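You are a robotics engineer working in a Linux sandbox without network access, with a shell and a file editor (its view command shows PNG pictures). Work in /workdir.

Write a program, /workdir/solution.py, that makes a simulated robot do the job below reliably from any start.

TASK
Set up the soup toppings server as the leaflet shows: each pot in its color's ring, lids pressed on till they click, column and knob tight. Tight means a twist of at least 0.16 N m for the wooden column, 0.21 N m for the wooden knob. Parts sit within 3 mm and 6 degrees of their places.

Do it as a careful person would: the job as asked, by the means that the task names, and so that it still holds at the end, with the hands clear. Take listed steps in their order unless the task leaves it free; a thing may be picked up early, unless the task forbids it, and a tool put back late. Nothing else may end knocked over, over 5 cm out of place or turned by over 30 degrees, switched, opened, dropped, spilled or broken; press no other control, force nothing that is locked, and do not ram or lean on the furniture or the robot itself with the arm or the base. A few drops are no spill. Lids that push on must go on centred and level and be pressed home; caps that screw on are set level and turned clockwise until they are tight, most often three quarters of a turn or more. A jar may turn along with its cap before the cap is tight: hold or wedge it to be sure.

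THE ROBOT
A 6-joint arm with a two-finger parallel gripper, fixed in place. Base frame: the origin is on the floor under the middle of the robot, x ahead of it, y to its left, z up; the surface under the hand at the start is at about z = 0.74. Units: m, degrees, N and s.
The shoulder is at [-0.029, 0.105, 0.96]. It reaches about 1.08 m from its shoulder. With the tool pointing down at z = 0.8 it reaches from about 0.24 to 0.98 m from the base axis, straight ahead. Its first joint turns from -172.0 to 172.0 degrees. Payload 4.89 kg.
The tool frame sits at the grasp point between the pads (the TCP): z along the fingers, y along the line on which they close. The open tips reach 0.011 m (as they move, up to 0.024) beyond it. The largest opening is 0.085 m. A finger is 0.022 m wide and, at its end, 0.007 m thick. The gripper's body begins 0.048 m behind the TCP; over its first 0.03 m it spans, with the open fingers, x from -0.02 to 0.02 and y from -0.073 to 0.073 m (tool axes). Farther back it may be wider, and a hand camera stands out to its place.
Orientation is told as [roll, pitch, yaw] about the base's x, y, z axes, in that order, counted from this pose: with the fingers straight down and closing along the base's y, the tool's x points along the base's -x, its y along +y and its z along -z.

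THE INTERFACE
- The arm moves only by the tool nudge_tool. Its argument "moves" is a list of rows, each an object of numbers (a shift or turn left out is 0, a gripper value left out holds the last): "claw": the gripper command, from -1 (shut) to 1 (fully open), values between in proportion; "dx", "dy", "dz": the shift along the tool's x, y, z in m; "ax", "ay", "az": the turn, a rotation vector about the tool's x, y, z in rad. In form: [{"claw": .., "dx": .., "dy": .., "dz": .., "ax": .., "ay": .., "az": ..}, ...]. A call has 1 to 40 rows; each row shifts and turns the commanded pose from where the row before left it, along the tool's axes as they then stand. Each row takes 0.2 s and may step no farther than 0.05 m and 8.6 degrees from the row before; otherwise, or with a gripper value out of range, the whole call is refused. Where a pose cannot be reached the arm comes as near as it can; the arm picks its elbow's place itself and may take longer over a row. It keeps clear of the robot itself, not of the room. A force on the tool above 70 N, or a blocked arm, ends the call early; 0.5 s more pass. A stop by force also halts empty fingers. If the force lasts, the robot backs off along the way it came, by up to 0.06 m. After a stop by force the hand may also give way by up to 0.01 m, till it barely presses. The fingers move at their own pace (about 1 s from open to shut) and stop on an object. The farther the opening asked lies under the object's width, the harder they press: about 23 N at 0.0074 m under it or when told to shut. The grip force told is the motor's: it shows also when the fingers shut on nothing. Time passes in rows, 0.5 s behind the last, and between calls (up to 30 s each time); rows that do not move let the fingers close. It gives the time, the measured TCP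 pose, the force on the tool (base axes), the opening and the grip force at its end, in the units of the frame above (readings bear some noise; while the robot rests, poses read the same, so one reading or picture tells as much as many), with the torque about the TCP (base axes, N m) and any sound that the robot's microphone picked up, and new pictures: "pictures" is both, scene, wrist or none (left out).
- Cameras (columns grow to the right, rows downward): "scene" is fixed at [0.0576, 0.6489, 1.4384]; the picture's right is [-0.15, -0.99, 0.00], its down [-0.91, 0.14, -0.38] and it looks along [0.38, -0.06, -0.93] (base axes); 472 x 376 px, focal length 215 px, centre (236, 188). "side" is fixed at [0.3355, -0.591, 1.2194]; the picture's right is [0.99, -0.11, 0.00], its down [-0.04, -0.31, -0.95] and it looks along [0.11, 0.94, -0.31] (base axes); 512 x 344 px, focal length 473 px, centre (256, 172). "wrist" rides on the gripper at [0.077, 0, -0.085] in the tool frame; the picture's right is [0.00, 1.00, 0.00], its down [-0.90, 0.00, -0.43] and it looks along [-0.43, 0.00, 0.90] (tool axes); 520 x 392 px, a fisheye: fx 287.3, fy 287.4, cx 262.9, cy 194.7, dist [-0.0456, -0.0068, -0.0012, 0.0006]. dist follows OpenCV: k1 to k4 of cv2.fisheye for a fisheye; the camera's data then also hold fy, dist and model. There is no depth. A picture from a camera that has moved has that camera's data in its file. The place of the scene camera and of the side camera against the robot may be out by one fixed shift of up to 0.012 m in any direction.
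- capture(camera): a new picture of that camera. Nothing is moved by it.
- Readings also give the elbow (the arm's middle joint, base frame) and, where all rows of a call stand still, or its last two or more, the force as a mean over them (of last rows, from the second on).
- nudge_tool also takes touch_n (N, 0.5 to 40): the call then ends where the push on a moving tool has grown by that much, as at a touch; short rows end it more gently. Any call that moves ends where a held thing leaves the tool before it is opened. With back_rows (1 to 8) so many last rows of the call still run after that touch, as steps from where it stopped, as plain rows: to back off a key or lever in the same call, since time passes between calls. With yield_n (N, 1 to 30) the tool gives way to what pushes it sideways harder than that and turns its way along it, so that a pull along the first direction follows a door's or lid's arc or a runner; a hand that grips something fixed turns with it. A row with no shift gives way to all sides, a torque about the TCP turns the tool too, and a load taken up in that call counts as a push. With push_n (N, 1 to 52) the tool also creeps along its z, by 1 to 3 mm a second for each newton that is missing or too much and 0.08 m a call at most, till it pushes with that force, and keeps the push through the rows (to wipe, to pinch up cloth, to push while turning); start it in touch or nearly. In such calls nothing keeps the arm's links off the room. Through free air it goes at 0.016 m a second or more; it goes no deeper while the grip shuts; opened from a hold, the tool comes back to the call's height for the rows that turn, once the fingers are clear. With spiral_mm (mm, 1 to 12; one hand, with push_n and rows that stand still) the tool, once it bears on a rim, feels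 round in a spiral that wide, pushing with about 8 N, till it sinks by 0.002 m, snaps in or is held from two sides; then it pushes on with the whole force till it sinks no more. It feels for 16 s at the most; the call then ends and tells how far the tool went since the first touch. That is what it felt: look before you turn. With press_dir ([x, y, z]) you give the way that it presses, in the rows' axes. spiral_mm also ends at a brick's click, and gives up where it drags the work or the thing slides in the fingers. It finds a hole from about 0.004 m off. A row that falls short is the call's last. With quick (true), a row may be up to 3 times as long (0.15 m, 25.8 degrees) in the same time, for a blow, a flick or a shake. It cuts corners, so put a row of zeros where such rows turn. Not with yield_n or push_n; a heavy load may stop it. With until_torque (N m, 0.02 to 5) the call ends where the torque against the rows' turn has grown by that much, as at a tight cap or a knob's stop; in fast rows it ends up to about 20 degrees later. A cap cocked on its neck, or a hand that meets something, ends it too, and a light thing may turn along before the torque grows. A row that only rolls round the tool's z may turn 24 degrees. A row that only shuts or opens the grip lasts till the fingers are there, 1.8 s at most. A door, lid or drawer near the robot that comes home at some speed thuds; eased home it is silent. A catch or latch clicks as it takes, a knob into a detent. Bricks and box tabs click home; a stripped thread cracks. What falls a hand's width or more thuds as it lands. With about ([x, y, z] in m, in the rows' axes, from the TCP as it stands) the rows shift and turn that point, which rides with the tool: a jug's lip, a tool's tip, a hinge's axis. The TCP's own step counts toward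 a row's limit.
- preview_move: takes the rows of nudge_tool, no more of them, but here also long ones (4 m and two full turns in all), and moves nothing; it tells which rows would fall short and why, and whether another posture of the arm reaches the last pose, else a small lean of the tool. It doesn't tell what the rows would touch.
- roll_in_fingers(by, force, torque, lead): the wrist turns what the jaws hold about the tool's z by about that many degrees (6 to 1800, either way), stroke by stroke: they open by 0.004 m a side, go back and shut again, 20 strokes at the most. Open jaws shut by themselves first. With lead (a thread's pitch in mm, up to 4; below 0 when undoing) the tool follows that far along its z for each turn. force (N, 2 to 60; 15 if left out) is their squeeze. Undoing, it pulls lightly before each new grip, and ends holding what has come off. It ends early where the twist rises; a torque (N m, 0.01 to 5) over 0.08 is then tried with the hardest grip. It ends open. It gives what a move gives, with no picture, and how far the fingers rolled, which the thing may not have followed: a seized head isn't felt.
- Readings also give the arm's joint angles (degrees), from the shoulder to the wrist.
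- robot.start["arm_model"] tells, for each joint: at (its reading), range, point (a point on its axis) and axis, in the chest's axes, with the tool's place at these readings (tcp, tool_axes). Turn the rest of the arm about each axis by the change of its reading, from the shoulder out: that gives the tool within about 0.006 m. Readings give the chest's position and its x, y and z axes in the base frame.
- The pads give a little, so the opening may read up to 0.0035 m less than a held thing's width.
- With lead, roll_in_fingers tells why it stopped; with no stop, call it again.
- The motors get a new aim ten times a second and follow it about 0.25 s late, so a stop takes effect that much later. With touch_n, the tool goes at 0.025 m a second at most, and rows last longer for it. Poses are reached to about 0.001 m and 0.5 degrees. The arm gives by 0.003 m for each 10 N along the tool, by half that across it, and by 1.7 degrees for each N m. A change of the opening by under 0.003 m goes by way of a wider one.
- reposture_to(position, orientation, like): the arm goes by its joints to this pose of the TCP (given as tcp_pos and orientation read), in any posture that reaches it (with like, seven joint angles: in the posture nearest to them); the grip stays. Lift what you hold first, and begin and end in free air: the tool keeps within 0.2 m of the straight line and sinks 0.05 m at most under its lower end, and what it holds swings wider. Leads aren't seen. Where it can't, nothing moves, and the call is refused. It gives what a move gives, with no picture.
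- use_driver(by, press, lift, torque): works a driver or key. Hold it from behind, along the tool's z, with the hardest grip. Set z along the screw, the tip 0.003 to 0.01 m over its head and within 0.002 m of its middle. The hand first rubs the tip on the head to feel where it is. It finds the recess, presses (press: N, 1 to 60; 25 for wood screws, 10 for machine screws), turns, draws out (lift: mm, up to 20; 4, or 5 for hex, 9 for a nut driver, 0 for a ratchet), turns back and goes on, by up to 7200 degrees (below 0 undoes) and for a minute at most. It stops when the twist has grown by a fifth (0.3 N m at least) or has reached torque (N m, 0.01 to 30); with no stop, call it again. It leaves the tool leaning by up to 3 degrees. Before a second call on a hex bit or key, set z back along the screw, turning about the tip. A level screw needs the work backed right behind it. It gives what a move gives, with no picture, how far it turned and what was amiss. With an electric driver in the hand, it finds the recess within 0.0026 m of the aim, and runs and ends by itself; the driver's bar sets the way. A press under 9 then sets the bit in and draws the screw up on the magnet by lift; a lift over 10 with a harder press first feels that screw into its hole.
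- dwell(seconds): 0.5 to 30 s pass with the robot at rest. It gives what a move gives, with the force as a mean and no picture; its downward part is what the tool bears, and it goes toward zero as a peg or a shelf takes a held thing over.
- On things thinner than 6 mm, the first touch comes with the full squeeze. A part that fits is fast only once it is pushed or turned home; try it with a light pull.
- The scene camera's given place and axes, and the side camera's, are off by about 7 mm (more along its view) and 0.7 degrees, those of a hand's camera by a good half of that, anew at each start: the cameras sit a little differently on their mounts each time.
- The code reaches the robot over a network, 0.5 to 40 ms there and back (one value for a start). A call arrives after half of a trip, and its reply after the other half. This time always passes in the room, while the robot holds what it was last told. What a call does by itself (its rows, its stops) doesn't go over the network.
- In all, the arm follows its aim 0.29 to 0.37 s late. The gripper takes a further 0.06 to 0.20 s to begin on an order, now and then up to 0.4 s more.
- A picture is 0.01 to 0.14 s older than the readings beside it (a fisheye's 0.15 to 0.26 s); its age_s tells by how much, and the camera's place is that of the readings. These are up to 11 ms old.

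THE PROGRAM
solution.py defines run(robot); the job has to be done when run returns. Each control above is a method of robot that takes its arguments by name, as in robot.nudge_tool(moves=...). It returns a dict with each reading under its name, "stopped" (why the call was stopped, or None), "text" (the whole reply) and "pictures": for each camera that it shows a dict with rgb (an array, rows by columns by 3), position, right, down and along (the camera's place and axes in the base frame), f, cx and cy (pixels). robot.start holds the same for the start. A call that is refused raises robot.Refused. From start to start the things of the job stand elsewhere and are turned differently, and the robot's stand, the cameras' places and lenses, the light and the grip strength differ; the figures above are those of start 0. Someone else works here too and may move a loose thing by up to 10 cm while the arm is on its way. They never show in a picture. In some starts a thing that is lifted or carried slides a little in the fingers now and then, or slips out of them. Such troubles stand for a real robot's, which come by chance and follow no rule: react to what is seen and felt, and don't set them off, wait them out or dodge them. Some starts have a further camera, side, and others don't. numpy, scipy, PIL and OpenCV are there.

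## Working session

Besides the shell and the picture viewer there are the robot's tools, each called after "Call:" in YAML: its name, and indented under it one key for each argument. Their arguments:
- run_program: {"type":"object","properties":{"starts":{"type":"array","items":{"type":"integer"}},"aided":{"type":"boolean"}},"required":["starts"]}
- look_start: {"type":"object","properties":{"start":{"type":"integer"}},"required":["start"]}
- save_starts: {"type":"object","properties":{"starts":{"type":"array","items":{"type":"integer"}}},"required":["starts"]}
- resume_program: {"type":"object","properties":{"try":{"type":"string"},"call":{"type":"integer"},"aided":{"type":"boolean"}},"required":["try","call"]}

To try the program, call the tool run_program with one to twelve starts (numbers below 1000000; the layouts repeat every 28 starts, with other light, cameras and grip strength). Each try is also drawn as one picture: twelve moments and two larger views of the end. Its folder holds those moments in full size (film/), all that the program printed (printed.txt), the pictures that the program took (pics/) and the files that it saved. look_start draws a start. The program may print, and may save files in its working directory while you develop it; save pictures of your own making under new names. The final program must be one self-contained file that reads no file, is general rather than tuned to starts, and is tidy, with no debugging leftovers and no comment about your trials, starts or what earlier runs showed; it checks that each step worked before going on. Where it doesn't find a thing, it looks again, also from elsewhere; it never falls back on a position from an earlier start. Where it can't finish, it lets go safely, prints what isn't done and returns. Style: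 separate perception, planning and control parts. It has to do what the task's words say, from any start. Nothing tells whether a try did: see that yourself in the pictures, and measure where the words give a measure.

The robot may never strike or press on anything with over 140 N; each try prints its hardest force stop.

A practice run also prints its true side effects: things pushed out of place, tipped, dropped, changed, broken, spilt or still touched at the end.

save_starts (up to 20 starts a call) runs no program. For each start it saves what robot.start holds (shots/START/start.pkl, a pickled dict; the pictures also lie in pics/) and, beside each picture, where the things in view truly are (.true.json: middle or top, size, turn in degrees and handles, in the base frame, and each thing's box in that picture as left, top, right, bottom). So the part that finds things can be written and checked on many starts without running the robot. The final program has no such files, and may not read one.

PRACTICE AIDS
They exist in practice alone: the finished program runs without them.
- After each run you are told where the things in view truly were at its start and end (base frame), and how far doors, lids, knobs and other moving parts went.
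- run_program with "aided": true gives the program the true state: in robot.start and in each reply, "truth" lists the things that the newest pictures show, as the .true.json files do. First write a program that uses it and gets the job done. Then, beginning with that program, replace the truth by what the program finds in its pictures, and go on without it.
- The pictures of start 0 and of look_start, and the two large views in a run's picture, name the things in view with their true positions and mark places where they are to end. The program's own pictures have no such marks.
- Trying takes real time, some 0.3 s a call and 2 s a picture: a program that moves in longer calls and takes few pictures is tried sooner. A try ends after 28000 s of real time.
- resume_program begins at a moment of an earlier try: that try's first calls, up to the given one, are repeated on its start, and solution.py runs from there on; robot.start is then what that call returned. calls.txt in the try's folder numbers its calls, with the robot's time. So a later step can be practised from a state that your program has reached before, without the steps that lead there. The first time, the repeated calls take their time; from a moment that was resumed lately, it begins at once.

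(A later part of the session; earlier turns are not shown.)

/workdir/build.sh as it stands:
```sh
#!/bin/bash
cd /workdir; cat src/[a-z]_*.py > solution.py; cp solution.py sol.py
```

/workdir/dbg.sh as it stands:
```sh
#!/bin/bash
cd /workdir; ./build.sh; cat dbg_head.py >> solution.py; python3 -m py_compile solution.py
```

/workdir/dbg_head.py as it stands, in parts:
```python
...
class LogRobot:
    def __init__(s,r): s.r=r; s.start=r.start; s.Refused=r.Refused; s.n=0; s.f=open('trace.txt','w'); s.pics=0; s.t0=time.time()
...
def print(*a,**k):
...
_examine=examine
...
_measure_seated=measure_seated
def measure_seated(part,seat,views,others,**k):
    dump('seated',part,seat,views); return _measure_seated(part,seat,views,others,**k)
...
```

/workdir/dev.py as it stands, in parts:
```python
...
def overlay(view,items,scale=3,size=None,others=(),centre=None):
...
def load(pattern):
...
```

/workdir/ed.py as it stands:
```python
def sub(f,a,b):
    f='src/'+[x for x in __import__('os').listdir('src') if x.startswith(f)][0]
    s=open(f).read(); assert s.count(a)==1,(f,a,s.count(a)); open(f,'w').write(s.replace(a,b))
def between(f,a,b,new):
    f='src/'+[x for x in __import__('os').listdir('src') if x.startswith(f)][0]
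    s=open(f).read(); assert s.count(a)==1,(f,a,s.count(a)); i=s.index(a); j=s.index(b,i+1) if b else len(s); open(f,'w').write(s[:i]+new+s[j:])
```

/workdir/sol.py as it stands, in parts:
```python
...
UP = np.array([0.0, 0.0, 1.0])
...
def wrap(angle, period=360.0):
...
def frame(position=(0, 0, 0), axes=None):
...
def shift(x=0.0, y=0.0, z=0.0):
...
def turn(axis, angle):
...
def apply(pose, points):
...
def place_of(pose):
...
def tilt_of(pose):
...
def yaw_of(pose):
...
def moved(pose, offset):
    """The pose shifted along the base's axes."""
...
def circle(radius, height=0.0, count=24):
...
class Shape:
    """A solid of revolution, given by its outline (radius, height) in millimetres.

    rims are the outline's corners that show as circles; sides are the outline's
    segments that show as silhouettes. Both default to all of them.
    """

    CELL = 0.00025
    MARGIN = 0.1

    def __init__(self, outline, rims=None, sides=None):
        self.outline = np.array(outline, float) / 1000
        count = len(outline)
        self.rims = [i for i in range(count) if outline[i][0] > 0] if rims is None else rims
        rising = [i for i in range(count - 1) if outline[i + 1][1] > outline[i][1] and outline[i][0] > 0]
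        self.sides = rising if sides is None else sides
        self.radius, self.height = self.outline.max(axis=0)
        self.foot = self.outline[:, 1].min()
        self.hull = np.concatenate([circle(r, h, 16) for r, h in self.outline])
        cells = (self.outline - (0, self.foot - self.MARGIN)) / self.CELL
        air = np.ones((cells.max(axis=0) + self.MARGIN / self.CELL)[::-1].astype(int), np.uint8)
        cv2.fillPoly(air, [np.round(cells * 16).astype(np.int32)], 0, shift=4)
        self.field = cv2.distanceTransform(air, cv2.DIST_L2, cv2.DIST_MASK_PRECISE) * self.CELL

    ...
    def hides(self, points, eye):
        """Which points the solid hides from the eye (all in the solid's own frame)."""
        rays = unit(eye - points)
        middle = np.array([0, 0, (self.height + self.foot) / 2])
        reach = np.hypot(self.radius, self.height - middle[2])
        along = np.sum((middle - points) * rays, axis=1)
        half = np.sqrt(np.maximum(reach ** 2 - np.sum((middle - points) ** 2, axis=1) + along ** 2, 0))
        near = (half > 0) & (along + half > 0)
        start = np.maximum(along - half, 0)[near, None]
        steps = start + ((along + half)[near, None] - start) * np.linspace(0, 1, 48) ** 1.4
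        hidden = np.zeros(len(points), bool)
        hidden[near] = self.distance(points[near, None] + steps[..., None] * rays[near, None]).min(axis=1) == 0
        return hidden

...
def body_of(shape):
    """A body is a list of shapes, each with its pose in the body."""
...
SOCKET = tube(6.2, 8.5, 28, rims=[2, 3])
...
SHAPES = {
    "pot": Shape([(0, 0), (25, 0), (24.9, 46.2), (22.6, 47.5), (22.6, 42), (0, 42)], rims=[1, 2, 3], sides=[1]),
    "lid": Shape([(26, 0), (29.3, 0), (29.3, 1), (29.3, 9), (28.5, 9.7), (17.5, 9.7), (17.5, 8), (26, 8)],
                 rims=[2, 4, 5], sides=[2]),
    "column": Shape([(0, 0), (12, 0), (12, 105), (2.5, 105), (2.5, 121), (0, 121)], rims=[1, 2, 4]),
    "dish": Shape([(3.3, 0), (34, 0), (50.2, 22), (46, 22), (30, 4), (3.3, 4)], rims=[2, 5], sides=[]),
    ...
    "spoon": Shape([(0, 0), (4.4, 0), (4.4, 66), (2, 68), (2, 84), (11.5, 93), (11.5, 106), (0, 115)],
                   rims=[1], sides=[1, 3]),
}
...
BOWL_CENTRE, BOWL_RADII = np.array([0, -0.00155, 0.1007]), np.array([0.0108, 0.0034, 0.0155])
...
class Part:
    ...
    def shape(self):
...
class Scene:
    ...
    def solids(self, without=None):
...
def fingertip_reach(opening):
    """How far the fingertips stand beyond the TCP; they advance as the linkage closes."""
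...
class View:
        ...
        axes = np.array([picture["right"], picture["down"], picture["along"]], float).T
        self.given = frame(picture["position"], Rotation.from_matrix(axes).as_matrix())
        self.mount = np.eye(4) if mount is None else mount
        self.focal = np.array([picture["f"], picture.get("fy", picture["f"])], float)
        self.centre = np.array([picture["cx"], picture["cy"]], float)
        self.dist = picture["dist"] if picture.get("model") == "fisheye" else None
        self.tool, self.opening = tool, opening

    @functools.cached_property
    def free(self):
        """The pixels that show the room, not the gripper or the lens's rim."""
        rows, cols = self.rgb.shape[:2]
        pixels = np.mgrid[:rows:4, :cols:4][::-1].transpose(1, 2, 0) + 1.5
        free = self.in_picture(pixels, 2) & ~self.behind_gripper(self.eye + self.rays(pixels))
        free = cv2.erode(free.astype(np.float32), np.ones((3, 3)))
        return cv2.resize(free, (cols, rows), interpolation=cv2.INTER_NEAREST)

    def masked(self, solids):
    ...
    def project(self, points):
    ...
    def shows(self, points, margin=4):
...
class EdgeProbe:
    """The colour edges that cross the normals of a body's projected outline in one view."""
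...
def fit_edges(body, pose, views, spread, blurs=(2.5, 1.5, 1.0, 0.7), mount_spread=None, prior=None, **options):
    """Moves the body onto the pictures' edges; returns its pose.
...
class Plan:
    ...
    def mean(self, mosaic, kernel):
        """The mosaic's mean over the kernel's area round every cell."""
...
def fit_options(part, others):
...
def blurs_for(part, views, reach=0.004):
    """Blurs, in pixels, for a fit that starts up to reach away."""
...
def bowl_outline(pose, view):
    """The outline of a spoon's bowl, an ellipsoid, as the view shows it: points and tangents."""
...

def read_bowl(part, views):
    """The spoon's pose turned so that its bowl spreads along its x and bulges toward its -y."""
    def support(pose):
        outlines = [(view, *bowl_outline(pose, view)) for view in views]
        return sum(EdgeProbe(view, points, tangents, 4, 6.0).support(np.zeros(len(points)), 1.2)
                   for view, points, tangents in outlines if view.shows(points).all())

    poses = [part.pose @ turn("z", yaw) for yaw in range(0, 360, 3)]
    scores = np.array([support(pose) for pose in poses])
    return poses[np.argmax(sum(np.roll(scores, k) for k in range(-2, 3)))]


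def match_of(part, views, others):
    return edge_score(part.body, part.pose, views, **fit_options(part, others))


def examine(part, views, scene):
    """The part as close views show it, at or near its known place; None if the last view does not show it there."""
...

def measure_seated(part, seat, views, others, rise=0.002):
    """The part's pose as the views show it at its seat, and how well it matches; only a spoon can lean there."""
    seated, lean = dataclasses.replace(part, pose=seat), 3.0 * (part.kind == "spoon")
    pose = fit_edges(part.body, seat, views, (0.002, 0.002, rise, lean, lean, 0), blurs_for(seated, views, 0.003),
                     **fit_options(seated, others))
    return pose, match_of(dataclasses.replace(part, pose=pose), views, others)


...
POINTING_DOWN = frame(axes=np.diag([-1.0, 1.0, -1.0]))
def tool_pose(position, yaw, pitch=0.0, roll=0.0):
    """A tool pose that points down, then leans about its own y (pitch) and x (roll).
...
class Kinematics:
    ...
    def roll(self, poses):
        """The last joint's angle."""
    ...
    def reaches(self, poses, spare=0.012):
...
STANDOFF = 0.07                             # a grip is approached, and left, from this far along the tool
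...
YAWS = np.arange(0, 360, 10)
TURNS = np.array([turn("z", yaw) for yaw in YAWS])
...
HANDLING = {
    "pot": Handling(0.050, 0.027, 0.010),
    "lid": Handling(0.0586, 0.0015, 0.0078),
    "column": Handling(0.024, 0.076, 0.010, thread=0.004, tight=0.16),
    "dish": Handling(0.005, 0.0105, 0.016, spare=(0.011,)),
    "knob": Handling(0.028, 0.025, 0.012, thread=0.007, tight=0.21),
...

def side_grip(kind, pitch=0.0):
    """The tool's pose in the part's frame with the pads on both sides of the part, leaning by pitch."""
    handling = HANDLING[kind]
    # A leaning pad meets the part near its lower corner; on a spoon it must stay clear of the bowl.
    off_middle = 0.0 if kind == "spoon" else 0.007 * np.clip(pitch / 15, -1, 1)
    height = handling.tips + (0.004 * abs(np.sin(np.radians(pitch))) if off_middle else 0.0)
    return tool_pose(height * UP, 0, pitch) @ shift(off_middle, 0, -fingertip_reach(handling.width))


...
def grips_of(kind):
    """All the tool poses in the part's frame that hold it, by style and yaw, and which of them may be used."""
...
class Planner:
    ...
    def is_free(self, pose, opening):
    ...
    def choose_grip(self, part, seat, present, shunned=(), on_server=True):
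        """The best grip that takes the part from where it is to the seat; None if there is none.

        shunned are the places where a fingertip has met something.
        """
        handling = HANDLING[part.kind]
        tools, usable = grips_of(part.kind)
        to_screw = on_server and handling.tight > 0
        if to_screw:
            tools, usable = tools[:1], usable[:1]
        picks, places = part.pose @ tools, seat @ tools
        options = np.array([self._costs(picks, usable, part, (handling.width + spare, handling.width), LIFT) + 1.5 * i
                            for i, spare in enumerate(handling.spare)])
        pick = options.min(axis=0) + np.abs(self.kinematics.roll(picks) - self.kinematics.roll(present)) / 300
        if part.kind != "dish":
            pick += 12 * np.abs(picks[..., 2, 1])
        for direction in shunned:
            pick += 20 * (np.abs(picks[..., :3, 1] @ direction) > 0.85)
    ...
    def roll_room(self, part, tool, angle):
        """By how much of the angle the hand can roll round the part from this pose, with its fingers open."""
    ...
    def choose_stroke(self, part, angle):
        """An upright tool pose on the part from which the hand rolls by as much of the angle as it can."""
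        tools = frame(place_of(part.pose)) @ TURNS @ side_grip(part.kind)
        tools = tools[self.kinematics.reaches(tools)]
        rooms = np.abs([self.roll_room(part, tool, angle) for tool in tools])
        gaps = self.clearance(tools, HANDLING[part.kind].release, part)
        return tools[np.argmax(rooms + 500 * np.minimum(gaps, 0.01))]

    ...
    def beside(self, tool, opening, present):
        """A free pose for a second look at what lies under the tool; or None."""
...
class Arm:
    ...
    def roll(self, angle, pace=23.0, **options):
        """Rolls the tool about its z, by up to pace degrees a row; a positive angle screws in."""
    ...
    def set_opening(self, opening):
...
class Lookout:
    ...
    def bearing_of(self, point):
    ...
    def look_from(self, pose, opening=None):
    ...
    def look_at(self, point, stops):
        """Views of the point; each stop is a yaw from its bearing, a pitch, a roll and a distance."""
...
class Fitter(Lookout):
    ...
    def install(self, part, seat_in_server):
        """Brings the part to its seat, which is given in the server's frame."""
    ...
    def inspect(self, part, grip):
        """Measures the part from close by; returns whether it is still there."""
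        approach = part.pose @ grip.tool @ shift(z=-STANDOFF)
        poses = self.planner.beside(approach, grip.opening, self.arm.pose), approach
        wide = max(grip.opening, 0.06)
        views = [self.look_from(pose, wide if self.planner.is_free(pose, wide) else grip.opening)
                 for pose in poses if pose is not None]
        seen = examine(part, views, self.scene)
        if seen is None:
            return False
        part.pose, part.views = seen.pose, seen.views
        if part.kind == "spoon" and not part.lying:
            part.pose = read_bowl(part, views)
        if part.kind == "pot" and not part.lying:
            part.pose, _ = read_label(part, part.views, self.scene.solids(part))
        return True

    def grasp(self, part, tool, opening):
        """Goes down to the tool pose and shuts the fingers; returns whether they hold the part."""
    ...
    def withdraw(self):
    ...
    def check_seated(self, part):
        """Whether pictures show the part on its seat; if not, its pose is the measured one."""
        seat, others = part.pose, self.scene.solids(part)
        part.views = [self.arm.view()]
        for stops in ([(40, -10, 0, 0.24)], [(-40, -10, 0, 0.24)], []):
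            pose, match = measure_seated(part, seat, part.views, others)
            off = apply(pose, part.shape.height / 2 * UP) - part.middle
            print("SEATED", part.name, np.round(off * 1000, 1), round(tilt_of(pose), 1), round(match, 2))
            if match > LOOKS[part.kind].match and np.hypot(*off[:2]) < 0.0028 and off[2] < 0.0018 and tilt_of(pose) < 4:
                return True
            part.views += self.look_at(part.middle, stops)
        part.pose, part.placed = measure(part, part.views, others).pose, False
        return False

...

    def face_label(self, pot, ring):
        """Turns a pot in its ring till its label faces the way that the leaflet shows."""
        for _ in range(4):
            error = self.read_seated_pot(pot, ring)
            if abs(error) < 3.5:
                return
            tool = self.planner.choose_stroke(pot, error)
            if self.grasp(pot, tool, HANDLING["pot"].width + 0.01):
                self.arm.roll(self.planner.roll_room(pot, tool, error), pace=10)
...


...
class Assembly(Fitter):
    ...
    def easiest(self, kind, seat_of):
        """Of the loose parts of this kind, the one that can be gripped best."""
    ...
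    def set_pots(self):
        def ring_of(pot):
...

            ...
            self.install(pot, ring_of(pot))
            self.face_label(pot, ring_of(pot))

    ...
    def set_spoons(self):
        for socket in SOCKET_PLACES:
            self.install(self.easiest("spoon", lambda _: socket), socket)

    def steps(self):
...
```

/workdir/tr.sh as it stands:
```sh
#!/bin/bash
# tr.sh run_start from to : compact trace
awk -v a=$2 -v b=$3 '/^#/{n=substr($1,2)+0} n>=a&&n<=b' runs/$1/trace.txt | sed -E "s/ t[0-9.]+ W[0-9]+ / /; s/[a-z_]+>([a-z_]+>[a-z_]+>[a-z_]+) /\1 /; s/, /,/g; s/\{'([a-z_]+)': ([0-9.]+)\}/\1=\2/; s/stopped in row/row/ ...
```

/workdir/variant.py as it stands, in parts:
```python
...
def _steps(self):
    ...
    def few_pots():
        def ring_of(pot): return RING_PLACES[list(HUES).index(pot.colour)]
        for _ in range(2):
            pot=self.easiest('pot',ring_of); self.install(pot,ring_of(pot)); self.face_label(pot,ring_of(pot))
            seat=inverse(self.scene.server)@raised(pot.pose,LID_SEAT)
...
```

View /workdir/v/a.png

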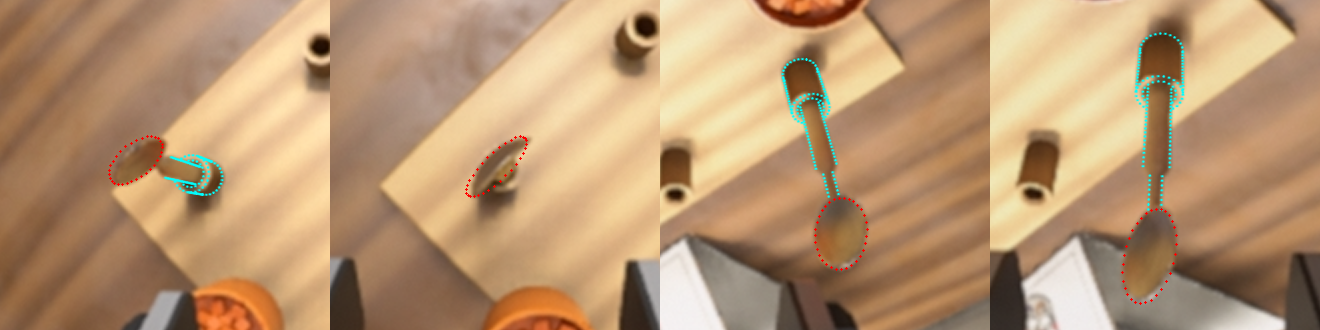

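```bash
cd /workdir && ./tr.sh 016_start17 60 81 150 | grep -v "settle>slide"; python3 - <<'E'
from dev import *
ims=[]
def draw(v,pose,size=330,scale=3):
    im=overlay(v,[(body_of(SHAPES['spoon']),pose)],scale,None)
    p,_=bowl_outline(pose,v)
    for u in (v.project(p)+.5)*scale-.5: cv2.circle(im,(int(u[0]),int(u[1])),1,(0,0,255),-1)
    c=v.project(apply(pose,0.075*UP))*scale; M=np.float32([[1,0,int(size/2-c[0])],[0,1,int(size/2-c[1])]])
    return cv2.warpAffine(im,M,(size,size))
f=sorted(glob.glob('runs/016_start17/d*_examine.pkl'))[1]
part,views,sc=load(f); s=examine(part,views,sc); b=read_bowl(s,views); print(yaw_of(b)); ims+=[draw(v,b,330,1.5) for v in views]
for f in sorted(glob.glob('runs/016_start17/d*_seated.pkl'))[:2]:
    part,seat,views=load(f); p,m=measure_seated(part,seat,views,[]); ims.append(draw(views[0],p,330,1.5))
cv2.imwrite('v/a.png',np.hstack(ims))
E
```

```text
#60 look_from>travel [0.3031,0.7093,0.9399] [0.1,0.0,-179.9] F[-0.3,-0.1,0.4] T[0.01,0.0,-0.03] w0.0601 
#61 inspect>look_from>view [0.3031,0.7093,0.9399] [0.0,-0.1,180.0] F[0.0,0.05,0.06] T[0.01,-0.02,-0.03] w0.0601 PIC 
#62 look_from>travel [0.3032,0.7771,0.9021] [0.1,0.0,180.0] F[0.2,0.2,0.0] T[0.01,-0.01,-0.01] w0.0601 
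#63 inspect>look_from>view [0.3032,0.7771,0.9023] [0.0,0.0,180.0] F[0.32,0.21,-0.01] T[-0.03,0.0,0.03] w0.0601 PIC 
 >> EXAMINE spoon [0.3038 0.7779 0.7488] [ 0.1 -0.1 -0.7] t0 m0.49
 >> GRIP spoon cost 0.2 pitch 0 open 0.032 turn 0
#64 grasp>travel [0.3045,0.7777,0.9009] [0.0,-0.1,135.2] F[0.1,0.2,0.0] T[0.01,0.01,-0.01] w0.0322 
#65 take>grasp touch_n=3 [0.3048,0.7788,0.8348] [0.0,-0.1,135.2] F[0.3,0.2,0.8] T[-0.03,0.0,-0.01] w0.0322 
#66 grasp>settle touch_n=4 [0.3042,0.7779,0.83] [-0.1,0.5,134.8] F[0.5,0.4,-0.6] T[0.01,0.0,-0.01] w0.0322 
#67 take>grasp>set_opening [0.3042,0.7779,0.83] [-0.1,0.5,134.8] F[0.1,0.25,0.23] T[0.02,0.01,0.02] w0.0088 
#68 take>lift [0.3041,0.7767,0.8656] [-0.1,0.5,134.8] F[0.4,0.3,0.0] T[0.01,-0.01,0.0] w0.0088 
#69 look_from>travel [0.3046,0.7766,0.8961] [-0.1,0.5,134.8] F[0.1,0.6,-0.8] T[0.01,0.04,-0.02] w0.0088 
#70 look_from>travel [0.2806,0.5669,0.8965] [-0.1,0.0,135.6] F[0.5,-0.1,-0.3] T[0.02,0.03,0.02] w0.0088 
#71 hover>look_from>view [0.2806,0.5671,0.8964] [-0.1,0.0,135.6] F[-0.11,0.15,-0.17] T[0.0,0.01,0.0] w0.0088 PIC 
 >> SERVER [-0.4 -0. -0. ] -0.14 0.58
#72 aim_at>settle touch_n=5 [0.2824,0.567,0.8757] [0.0,-0.3,135.2] F[0.1,-0.2,-0.5] T[0.01,-0.01,0.0] w0.0088 
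#73 set_in>insert>force seconds=0.8 [0.2823,0.5671,0.8758] [0.0,-0.3,135.2] F[-0.17,0.1,-0.27] T[-0.01,-0.02,0.03] w0.0088 
#74 insert>sink>slide touch_n=3.0 [0.2828,0.5673,0.8691] [0.0,-0.2,135.3] F[0.1,-0.6,-0.5] T[-0.04,-0.03,0.0] w0.0088 row 6: touch 
#75 set_in>insert>force seconds=0.8 [0.2828,0.5673,0.8693] [0.0,-0.2,135.3] F[0.37,-0.24,-0.52] T[-0.06,-0.05,-0.01] w0.0088 
#76 set_in>insert>slide [0.2828,0.5673,0.8693] [0.0,-0.2,135.3] F[1.0,-1.3,-0.9] T[-0.03,-0.05,-0.02] w0.0088 
#77 insert>sink>slide touch_n=3.0 [0.2833,0.5678,0.844] [0.0,-0.3,135.3] F[0.5,0.5,0.0] T[-0.03,-0.02,0.01] w0.0088 row 15: touch 
#78 set_in>let_go>set_opening [0.2833,0.5678,0.844] [0.0,-0.3,135.3] F[-0.09,0.18,-0.05] T[0.01,-0.02,0.03] w0.0154 
#79 let_go>withdraw [0.2829,0.5677,0.9131] [0.0,-0.3,135.3] F[1.2,0.1,-1.0] T[-0.02,-0.02,-0.02] w0.0154 
#80 install>check_seated>view [0.283,0.5678,0.9131] [0.0,-0.3,135.3] F[-0.09,0.23,0.08] T[0.0,0.01,-0.01] w0.0154 PIC 
 >> SEATED spoon [-0.9 1.6 -0. ] 1.2 0.42
 >> GRIP spoon cost 3.0 pitch 24 open 0.032 turn 0
#81 look_from>travel [0.2824,0.5683,0.9287] [0.1,-0.3,135.3] F[-0.4,0.1,-0.3] T[-0.03,0.01,0.01] w0.0596 
-45.0
```

View /workdir/v/a.png

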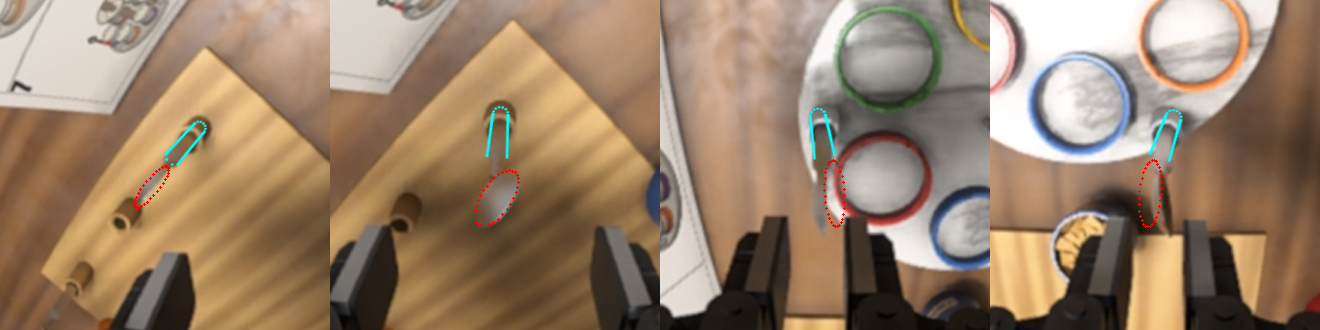

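```bash
cd /workdir && python3 - <<'E'
from ed import *
between('e_','def read_bowl','def match_of','''def read_bowl(part, views, yaws=range(0, 360, 3), play=0.0):
    """The spoon's pose, turned by one of the yaws and shifted by up to play to fit its bowl, and how well that fits."""
    ticks = np.arange(-play, play + 0.0002, 0.0004)
    shifts = np.array([(x, y, 0) for x in ticks for y in ticks if np.hypot(x, y) <= play + 1e-6])
    views = [view for view in views if view.shows(apply(part.pose, BOWL_CENTRE), 30)]

    def support(pose):
        total = np.zeros(len(shifts))
        for view in views:
            points, tangents = bowl_outline(pose, view)
            probe = EdgeProbe(view, points, tangents, 4 + round(4000 * play), 6.0)
            total += probe.support(shifts @ probe.gain.T, 1.2) / len(points) / len(views)
        return total

    poses = [part.pose @ turn("z", yaw) for yaw in yaws]
    scores = np.array([support(pose) for pose in poses])
    best = np.argmax(sum(np.roll(scores.max(axis=1), k) for k in range(-2, 3)))
    return moved(poses[best], shifts[np.argmax(scores[best])]), float(scores[best].max())


''')
sub('m_','part.pose = read_bowl(part, views)','part.pose, _ = read_bowl(part, views)')
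E
./build.sh; python3 - <<'E'
from dev import *
for f in sorted(glob.glob('runs/016_start1[07]/d*_seated.pkl'))+sorted(glob.glob('runs/015_start1[012]/d*_seated.pkl')):
    part,seat,views=load(f); part.pose=seat
    p,m=read_bowl(part,views,range(-40,41,2),0.0024)
    neg=[read_bowl(dataclasses.replace(part,pose=moved(seat,o)),views,range(-40,41,2),0.0024)[1] for o in ((0,0,.012),(0.01,0.01,0),(-.012,.01,0),(0.01,-.015,0),(0,0,0.003))]
    print(f[5:22],len(views),round(wrap(yaw_of(p)-yaw_of(seat))),np.round((place_of(p)-place_of(seat))*1000,1),round(m,2),np.round(neg,2),round(match_of(dataclasses.replace(part,pose=p),views,[]),2))
E
```

```text
016_start10/d0054 1 -6 [-0.8 -0.8  0. ] 0.43 [0.3  0.19 0.22 0.09 0.36] 0.19
016_start10/d0078 1 -2 [-1.6  0.8  0. ] 0.38 [0.3  0.21 0.24 0.3  0.35] 0.11
016_start10/d0102 1 2 [-1.2  1.6  0. ] 0.36 [0.36 0.21 0.18 0.08 0.29] 0.14
016_start17/d0059 1 -6 [ 0.8 -2.   0. ] 0.33 [0.19 0.11 0.31 0.39 0.26] 0.31
016_start17/d0080 1 8 [0.  1.6 0. ] 0.5 [0.29 0.1  0.26 0.33 0.44] 0.21
016_start17/d0117 1 -2 [0.4 1.2 0. ] 0.41 [0.25 0.19 0.23 0.25 0.35] 0.25
015_start11/d0056 1 10 [-2.  -1.2  0. ] 0.32 [0.26 0.17 0.21 0.38 0.26] 0.09
015_start11/d0080 1 -28 [-2.4  0.   0. ] 0.39 [0.41 0.12 0.22 0.43 0.42] 0.14
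015_start12/d0065 1 -10 [-2.  -1.2  0. ] 0.43 [0.25 0.17 0.2  0.33 0.39] 0.08
015_start12/d0094 1 10 [-2.  -1.2  0. ] 0.44 [0.34 0.   0.27 0.25 0.37] 0.07
015_start12/d0115 1 32 [ 1.2 -2.   0. ] 0.42 [0.38 0.15 0.15 0.31 0.31] 0.19
```

```bash
cd /workdir && python3 - <<'E'
from ed import *
sub('b_','''    segments that show as silhouettes. Both default to all of them.
''','''    segments that show as silhouettes. Both default to all of them. A shape that is
    not opaque only bounds a slimmer thing, and is taken to hide nothing.
''')
sub('b_','def __init__(self, outline, rims=None, sides=None):\n        self.outline = np.array(outline, float) / 1000\n','def __init__(self, outline, rims=None, sides=None, opaque=True):\n        self.outline, self.opaque = np.array(outline, float) / 1000, opaque\n')
sub('b_','near = (half > 0) & (along + half > 0)','near = (half > 0) & (along + half > 0) & self.opaque')
sub('c_','rims=[1], sides=[1, 3]),','rims=[1], sides=[1, 3], opaque=False),')
between('e_','def measure_seated',None,'''def measure_seated(part, seat, views, others, rise=0.002):
    """The part's pose as the views show it at its seat, and how well it matches."""
    seated = dataclasses.replace(part, pose=seat)
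    pose = fit_edges(part.body, seat, views, (0.002, 0.002, rise, 0, 0, 0), blurs_for(seated, views, 0.003),
                     **fit_options(seated, others))
    return pose, match_of(dataclasses.replace(part, pose=pose), views, others)
''')
sub('m_',' and off[2] < 0.0018 and tilt_of(pose) < 4:',' and off[2] < 0.0018:')
sub('m_','np.round(off * 1000, 1), round(tilt_of(pose), 1), round(match, 2))','np.round(off * 1000, 1), round(match, 2))')
sub('m_','''            off = apply(pose, part.shape.height / 2 * UP) - part.middle
''','''            off = place_of(pose) - place_of(seat)
''')
between('m_','    def face_label','''

# ====''','''    def read_seated_spoon(self, spoon, socket):
        """Measures where the spoon stands in its socket; returns by how much its bowl is turned from the leaflet's way."""
        seat = self.scene.server @ socket
        edgeways = wrap(yaw_of(seat) - self.bearing_of(spoon.middle), 180)
        views = self.look_at(apply(seat, BOWL_CENTRE), [(edgeways, 17, 0, 0.17), (edgeways, -8, 0, 0.17)])
        pose, _ = measure_seated(spoon, seat, spoon.views + views, self.scene.solids(spoon), rise=0.0)
        spoon.pose = moved(spoon.pose, place_of(pose) - place_of(spoon.pose))
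        DUMP('bowl', spoon, seat, views)
        pose, match = read_bowl(spoon, views, range(-60, 61, 2), play=0.0012)
        print("BOWL", round(wrap(yaw_of(pose) - yaw_of(seat)), 1), round(match, 2), np.round(place_of(pose), 4), round(yaw_of(pose)))
        spoon.pose = frame(place_of(spoon.pose), pose[:3, :3])
        return wrap(yaw_of(pose) - yaw_of(seat)) if match > 0.3 else 0.0

    def face_ahead(self, part, seat_in_server, read_error):
        """Turns a seated part till it faces the way that the leaflet shows."""
        handling = HANDLING[part.kind]
        for _ in range(4):
            error = read_error(part, seat_in_server)
            if abs(error) < 3.5:
                return
            tool = self.planner.choose_stroke(part, error)
            if self.grasp(part, tool, handling.width + np.mean(handling.spare)):
                self.arm.roll(self.planner.roll_room(part, tool, error), pace=10)
                self.arm.set_opening(handling.release)
                self.withdraw()
                part.pose = part.pose @ turn("z", -error)
            if not self.check_seated(part):
                self.install(part, seat_in_server)
''')
sub('m_','self.face_label(pot, ring_of(pot))','self.face_ahead(pot, ring_of(pot), self.read_seated_pot)')
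sub('m_','''            self.install(self.easiest("spoon", lambda _: socket), socket)
''','''            spoon = self.easiest("spoon", lambda _: socket)
            self.install(spoon, socket)
            self.face_ahead(spoon, socket, self.read_seated_spoon)
''')
sub('h_','''        tools = frame(place_of(part.pose)) @ TURNS @ side_grip(part.kind)
        tools = tools[self.kinematics.reaches(tools)]
''','''        tools, usable = grips_of(part.kind)
        tools = part.pose @ tools[0][usable[0]]
        tools = tools[self.kinematics.reaches(tools)]
''')
E
sed -i 's/self.face_label(pot,ring_of(pot))/self.face_ahead(pot,ring_of(pot),self.read_seated_pot)/' variant.py
echo "DUMP=dump" >> dbg_head.py
./build.sh; python3 - <<'E'
from dev import *
for f in sorted(glob.glob('runs/016_start1[07]/d*_seated.pkl'))+sorted(glob.glob('runs/015_start1[012]/d*_seated.pkl')):
    part,seat,views=load(f); part.pose=seat; oth=[(SOCKET,seat)]
    p,m=measure_seated(part,seat,views,oth)
    neg=[measure_seated(part,moved(seat,o),views,[(SOCKET,moved(seat,o))])[1] for o in ((0.01,0.01,0),(-.012,.01,0),(0.01,-.015,0),(-0.02,-.015,0))]
    print(f[5:22],len(views),np.round((place_of(p)-place_of(seat))*1000,1),round(m,2),np.round(neg,2))
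for f in sorted(glob.glob('runs/016_start1[07]/d*_examine.pkl'))+sorted(glob.glob('runs/015_start1[012]/d*_examine.pkl')):
    part,views,sc=load(f); s=examine(part,views,sc); print(s and (round(s.match,2),np.round((place_of(s.pose)-place_of(part.pose))*1000,1)),end=' ')
E
F="['014_start0','015_start2','015_start21','015_start8']" python3 - < t_det.py 2>&1 | tail -40
```

```text
016_start10/d0054 1 [ 0.4 -0.7  0.3] 0.52 [0.36 0.29 0.13 0.25]
016_start10/d0078 1 [-0.2 -0.4  0.3] 0.38 [0.26 0.24 0.18 0.18]
016_start10/d0102 1 [-0.8 -0.1 -0.2] 0.49 [0.29 0.18 0.11 0.14]
016_start17/d0059 1 [-0.3 -0.7 -0.5] 0.51 [0.28 0.35 0.12 0.02]
016_start17/d0080 1 [ 0.9 -0.4 -0.5] 0.39 [0.13 0.31 0.15 0.05]
016_start17/d0117 1 [-2.3  3.9 -0.3] 0.35 [0.35 0.05 0.38 0.1 ]
015_start11/d0056 1 [-0.3 -0.6 -0.2] 0.5 [0.31 0.32 0.15 0.03]
015_start11/d0080 1 [-0.1 -0.8 -0.5] 0.58 [0.2  0.24 0.24 0.04]
015_start12/d0065 1 [-0.5  0.5  0. ] 0.6 [0.27 0.28 0.19 0.  ]
015_start12/d0094 1 [0.2 0.2 0. ] 0.39 [0.16 0.21 0.19 0.03]
015_start12/d0115 1 [-0.5 -0.6 -0.3] 0.48 [0.25 0.33 0.21 0.18]
(np.float64(0.56), array([-0.4,  0.3, -0.3])) (np.float64(0.57), array([-0.5,  0. , -0.9])) (np.float64(0.48), array([-0.4, -0.2, -0.4])) (np.float64(0.38), array([-0.2, -0.3, -0.7])) (np.float64(0.4), array([ 0.1, -0.1, -0.7])) (np.float64(0.4), array([-0.2, -2.1,  0. ])) (np.float64(0.54), array([ 0.2, -0.3,  1. ])) (np.float64(0.48), array([ 0.1, -0.5, -0.5])) (np.float64(0.47), array([-0.2, -0.2, -0.8])) (np.float64(0.46), array([ 0. , -0.1, -0.4])) (np.float64(0.5), array([-0.2, -0.2,  0. ])) (np.float64(0.52), array([ 0.3,  0.1, -0.2])) (np.float64(0.53), array([ 0.5,  0.1, -0.4])) (np.float64(0.47), array([ 0.3,  0. , -0.2])) 014_start0 pot: 60 59 59 58 57 54 lid: 82 80? 78 77 76 57 dish: 90 column: 62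 spoon: 55 50 44 knob: 56 26s
015_start2 pot: 67 66 64 63 62 57 lid: 84 79? 79 71 67 65 dish: 91 column: 71 spoon: 53 51 50 knob: 47 28s
015_start21 pot: 64 64 61 58 57 56 lid: 79 78 78 78 76? 55 dish: 88 column: 74 spoon: 58 57 46 knob: 53 21s
015_start8 pot: 59 56 56 55 50 47 lid: 77 76 75? 73 73 69 dish: 86 column: 59 spoon: 46 42 40 knob: 47 22s
```

```bash
cd /workdir && python3 - <<'E'
from ed import *
between('h_','def side_grip','@functools.cache\ndef hand_spheres','''def side_grip(kind, pitch, lying):
    """The tool's pose in the part's frame with the pads on both sides of the part, leaning by pitch from its axis."""
    handling = HANDLING[kind]
    # Leaning pads meet a part near their lower corner, save that they must stay clear of a spoon's bowl.
    off_middle, height = 0.0, handling.tips
    if lying:
        off_middle = min(handling.width / 2 - 0.0115, 0.003)
    elif kind != "spoon":
        off_middle, height = 0.007 * min(abs(pitch) / 15, 1), height + 0.004 * abs(np.sin(np.radians(pitch)))
    return tool_pose(height * UP, 0, pitch) @ shift(np.sign(pitch) * off_middle, 0, -fingertip_reach(handling.width))


@functools.cache
def grips_of(kind, lying=False):
    """All the tool poses in the part's frame that hold it, by style and yaw, and which of them may be used."""
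    if kind == "dish":
        wall = shift(0, -0.038, HANDLING[kind].tips) @ POINTING_DOWN @ turn("x", -38)
        styles = [wall @ turn("z", flip) @ shift(z=-fingertip_reach(HANDLING[kind].width)) for flip in (0, 180)]
        return TURNS @ np.array(styles)[:, None], np.ones((2, len(YAWS)), bool)
    pitches = np.array([40, -40, 48, -48, 56, -56] if lying else [0, 8, -8, 16, -16, 24, -24, 32, -32, 40, -40, 50, -50])
    usable = (np.abs(pitches)[:, None] > 30) | (YAWS % 180 == 0) | (kind != "spoon")
    return TURNS @ np.array([side_grip(kind, pitch, lying) for pitch in pitches])[:, None], usable


''')
sub('h_','''        tools, usable = grips_of(part.kind)
        to_screw = on_server and handling.tight > 0
''','''        to_screw = on_server and handling.tight > 0
        tools, usable = grips_of(part.kind, part.lying and not to_screw)
''')
between('m_','        approach = part.pose @ grip.tool @ shift(z=-STANDOFF)\n        poses','        seen = examine','''        if part.kind == "spoon":
            views = self.look_at(part.middle, [(-45, -5, 0, 0.2), (30, -5, 0, 0.2)])
        else:
            approach = part.pose @ grip.tool @ shift(z=-STANDOFF)
            poses = self.planner.beside(approach, grip.opening, self.arm.pose), approach
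            wide = max(grip.opening, 0.06)
            views = [self.look_from(pose, wide if self.planner.is_free(pose, wide) else grip.opening)
                     for pose in poses if pose is not None]
''')
sub('m_','if part.kind == "spoon" and not part.lying:','if part.kind == "spoon":')
E
./dbg.sh
```

```text
(no output)
```

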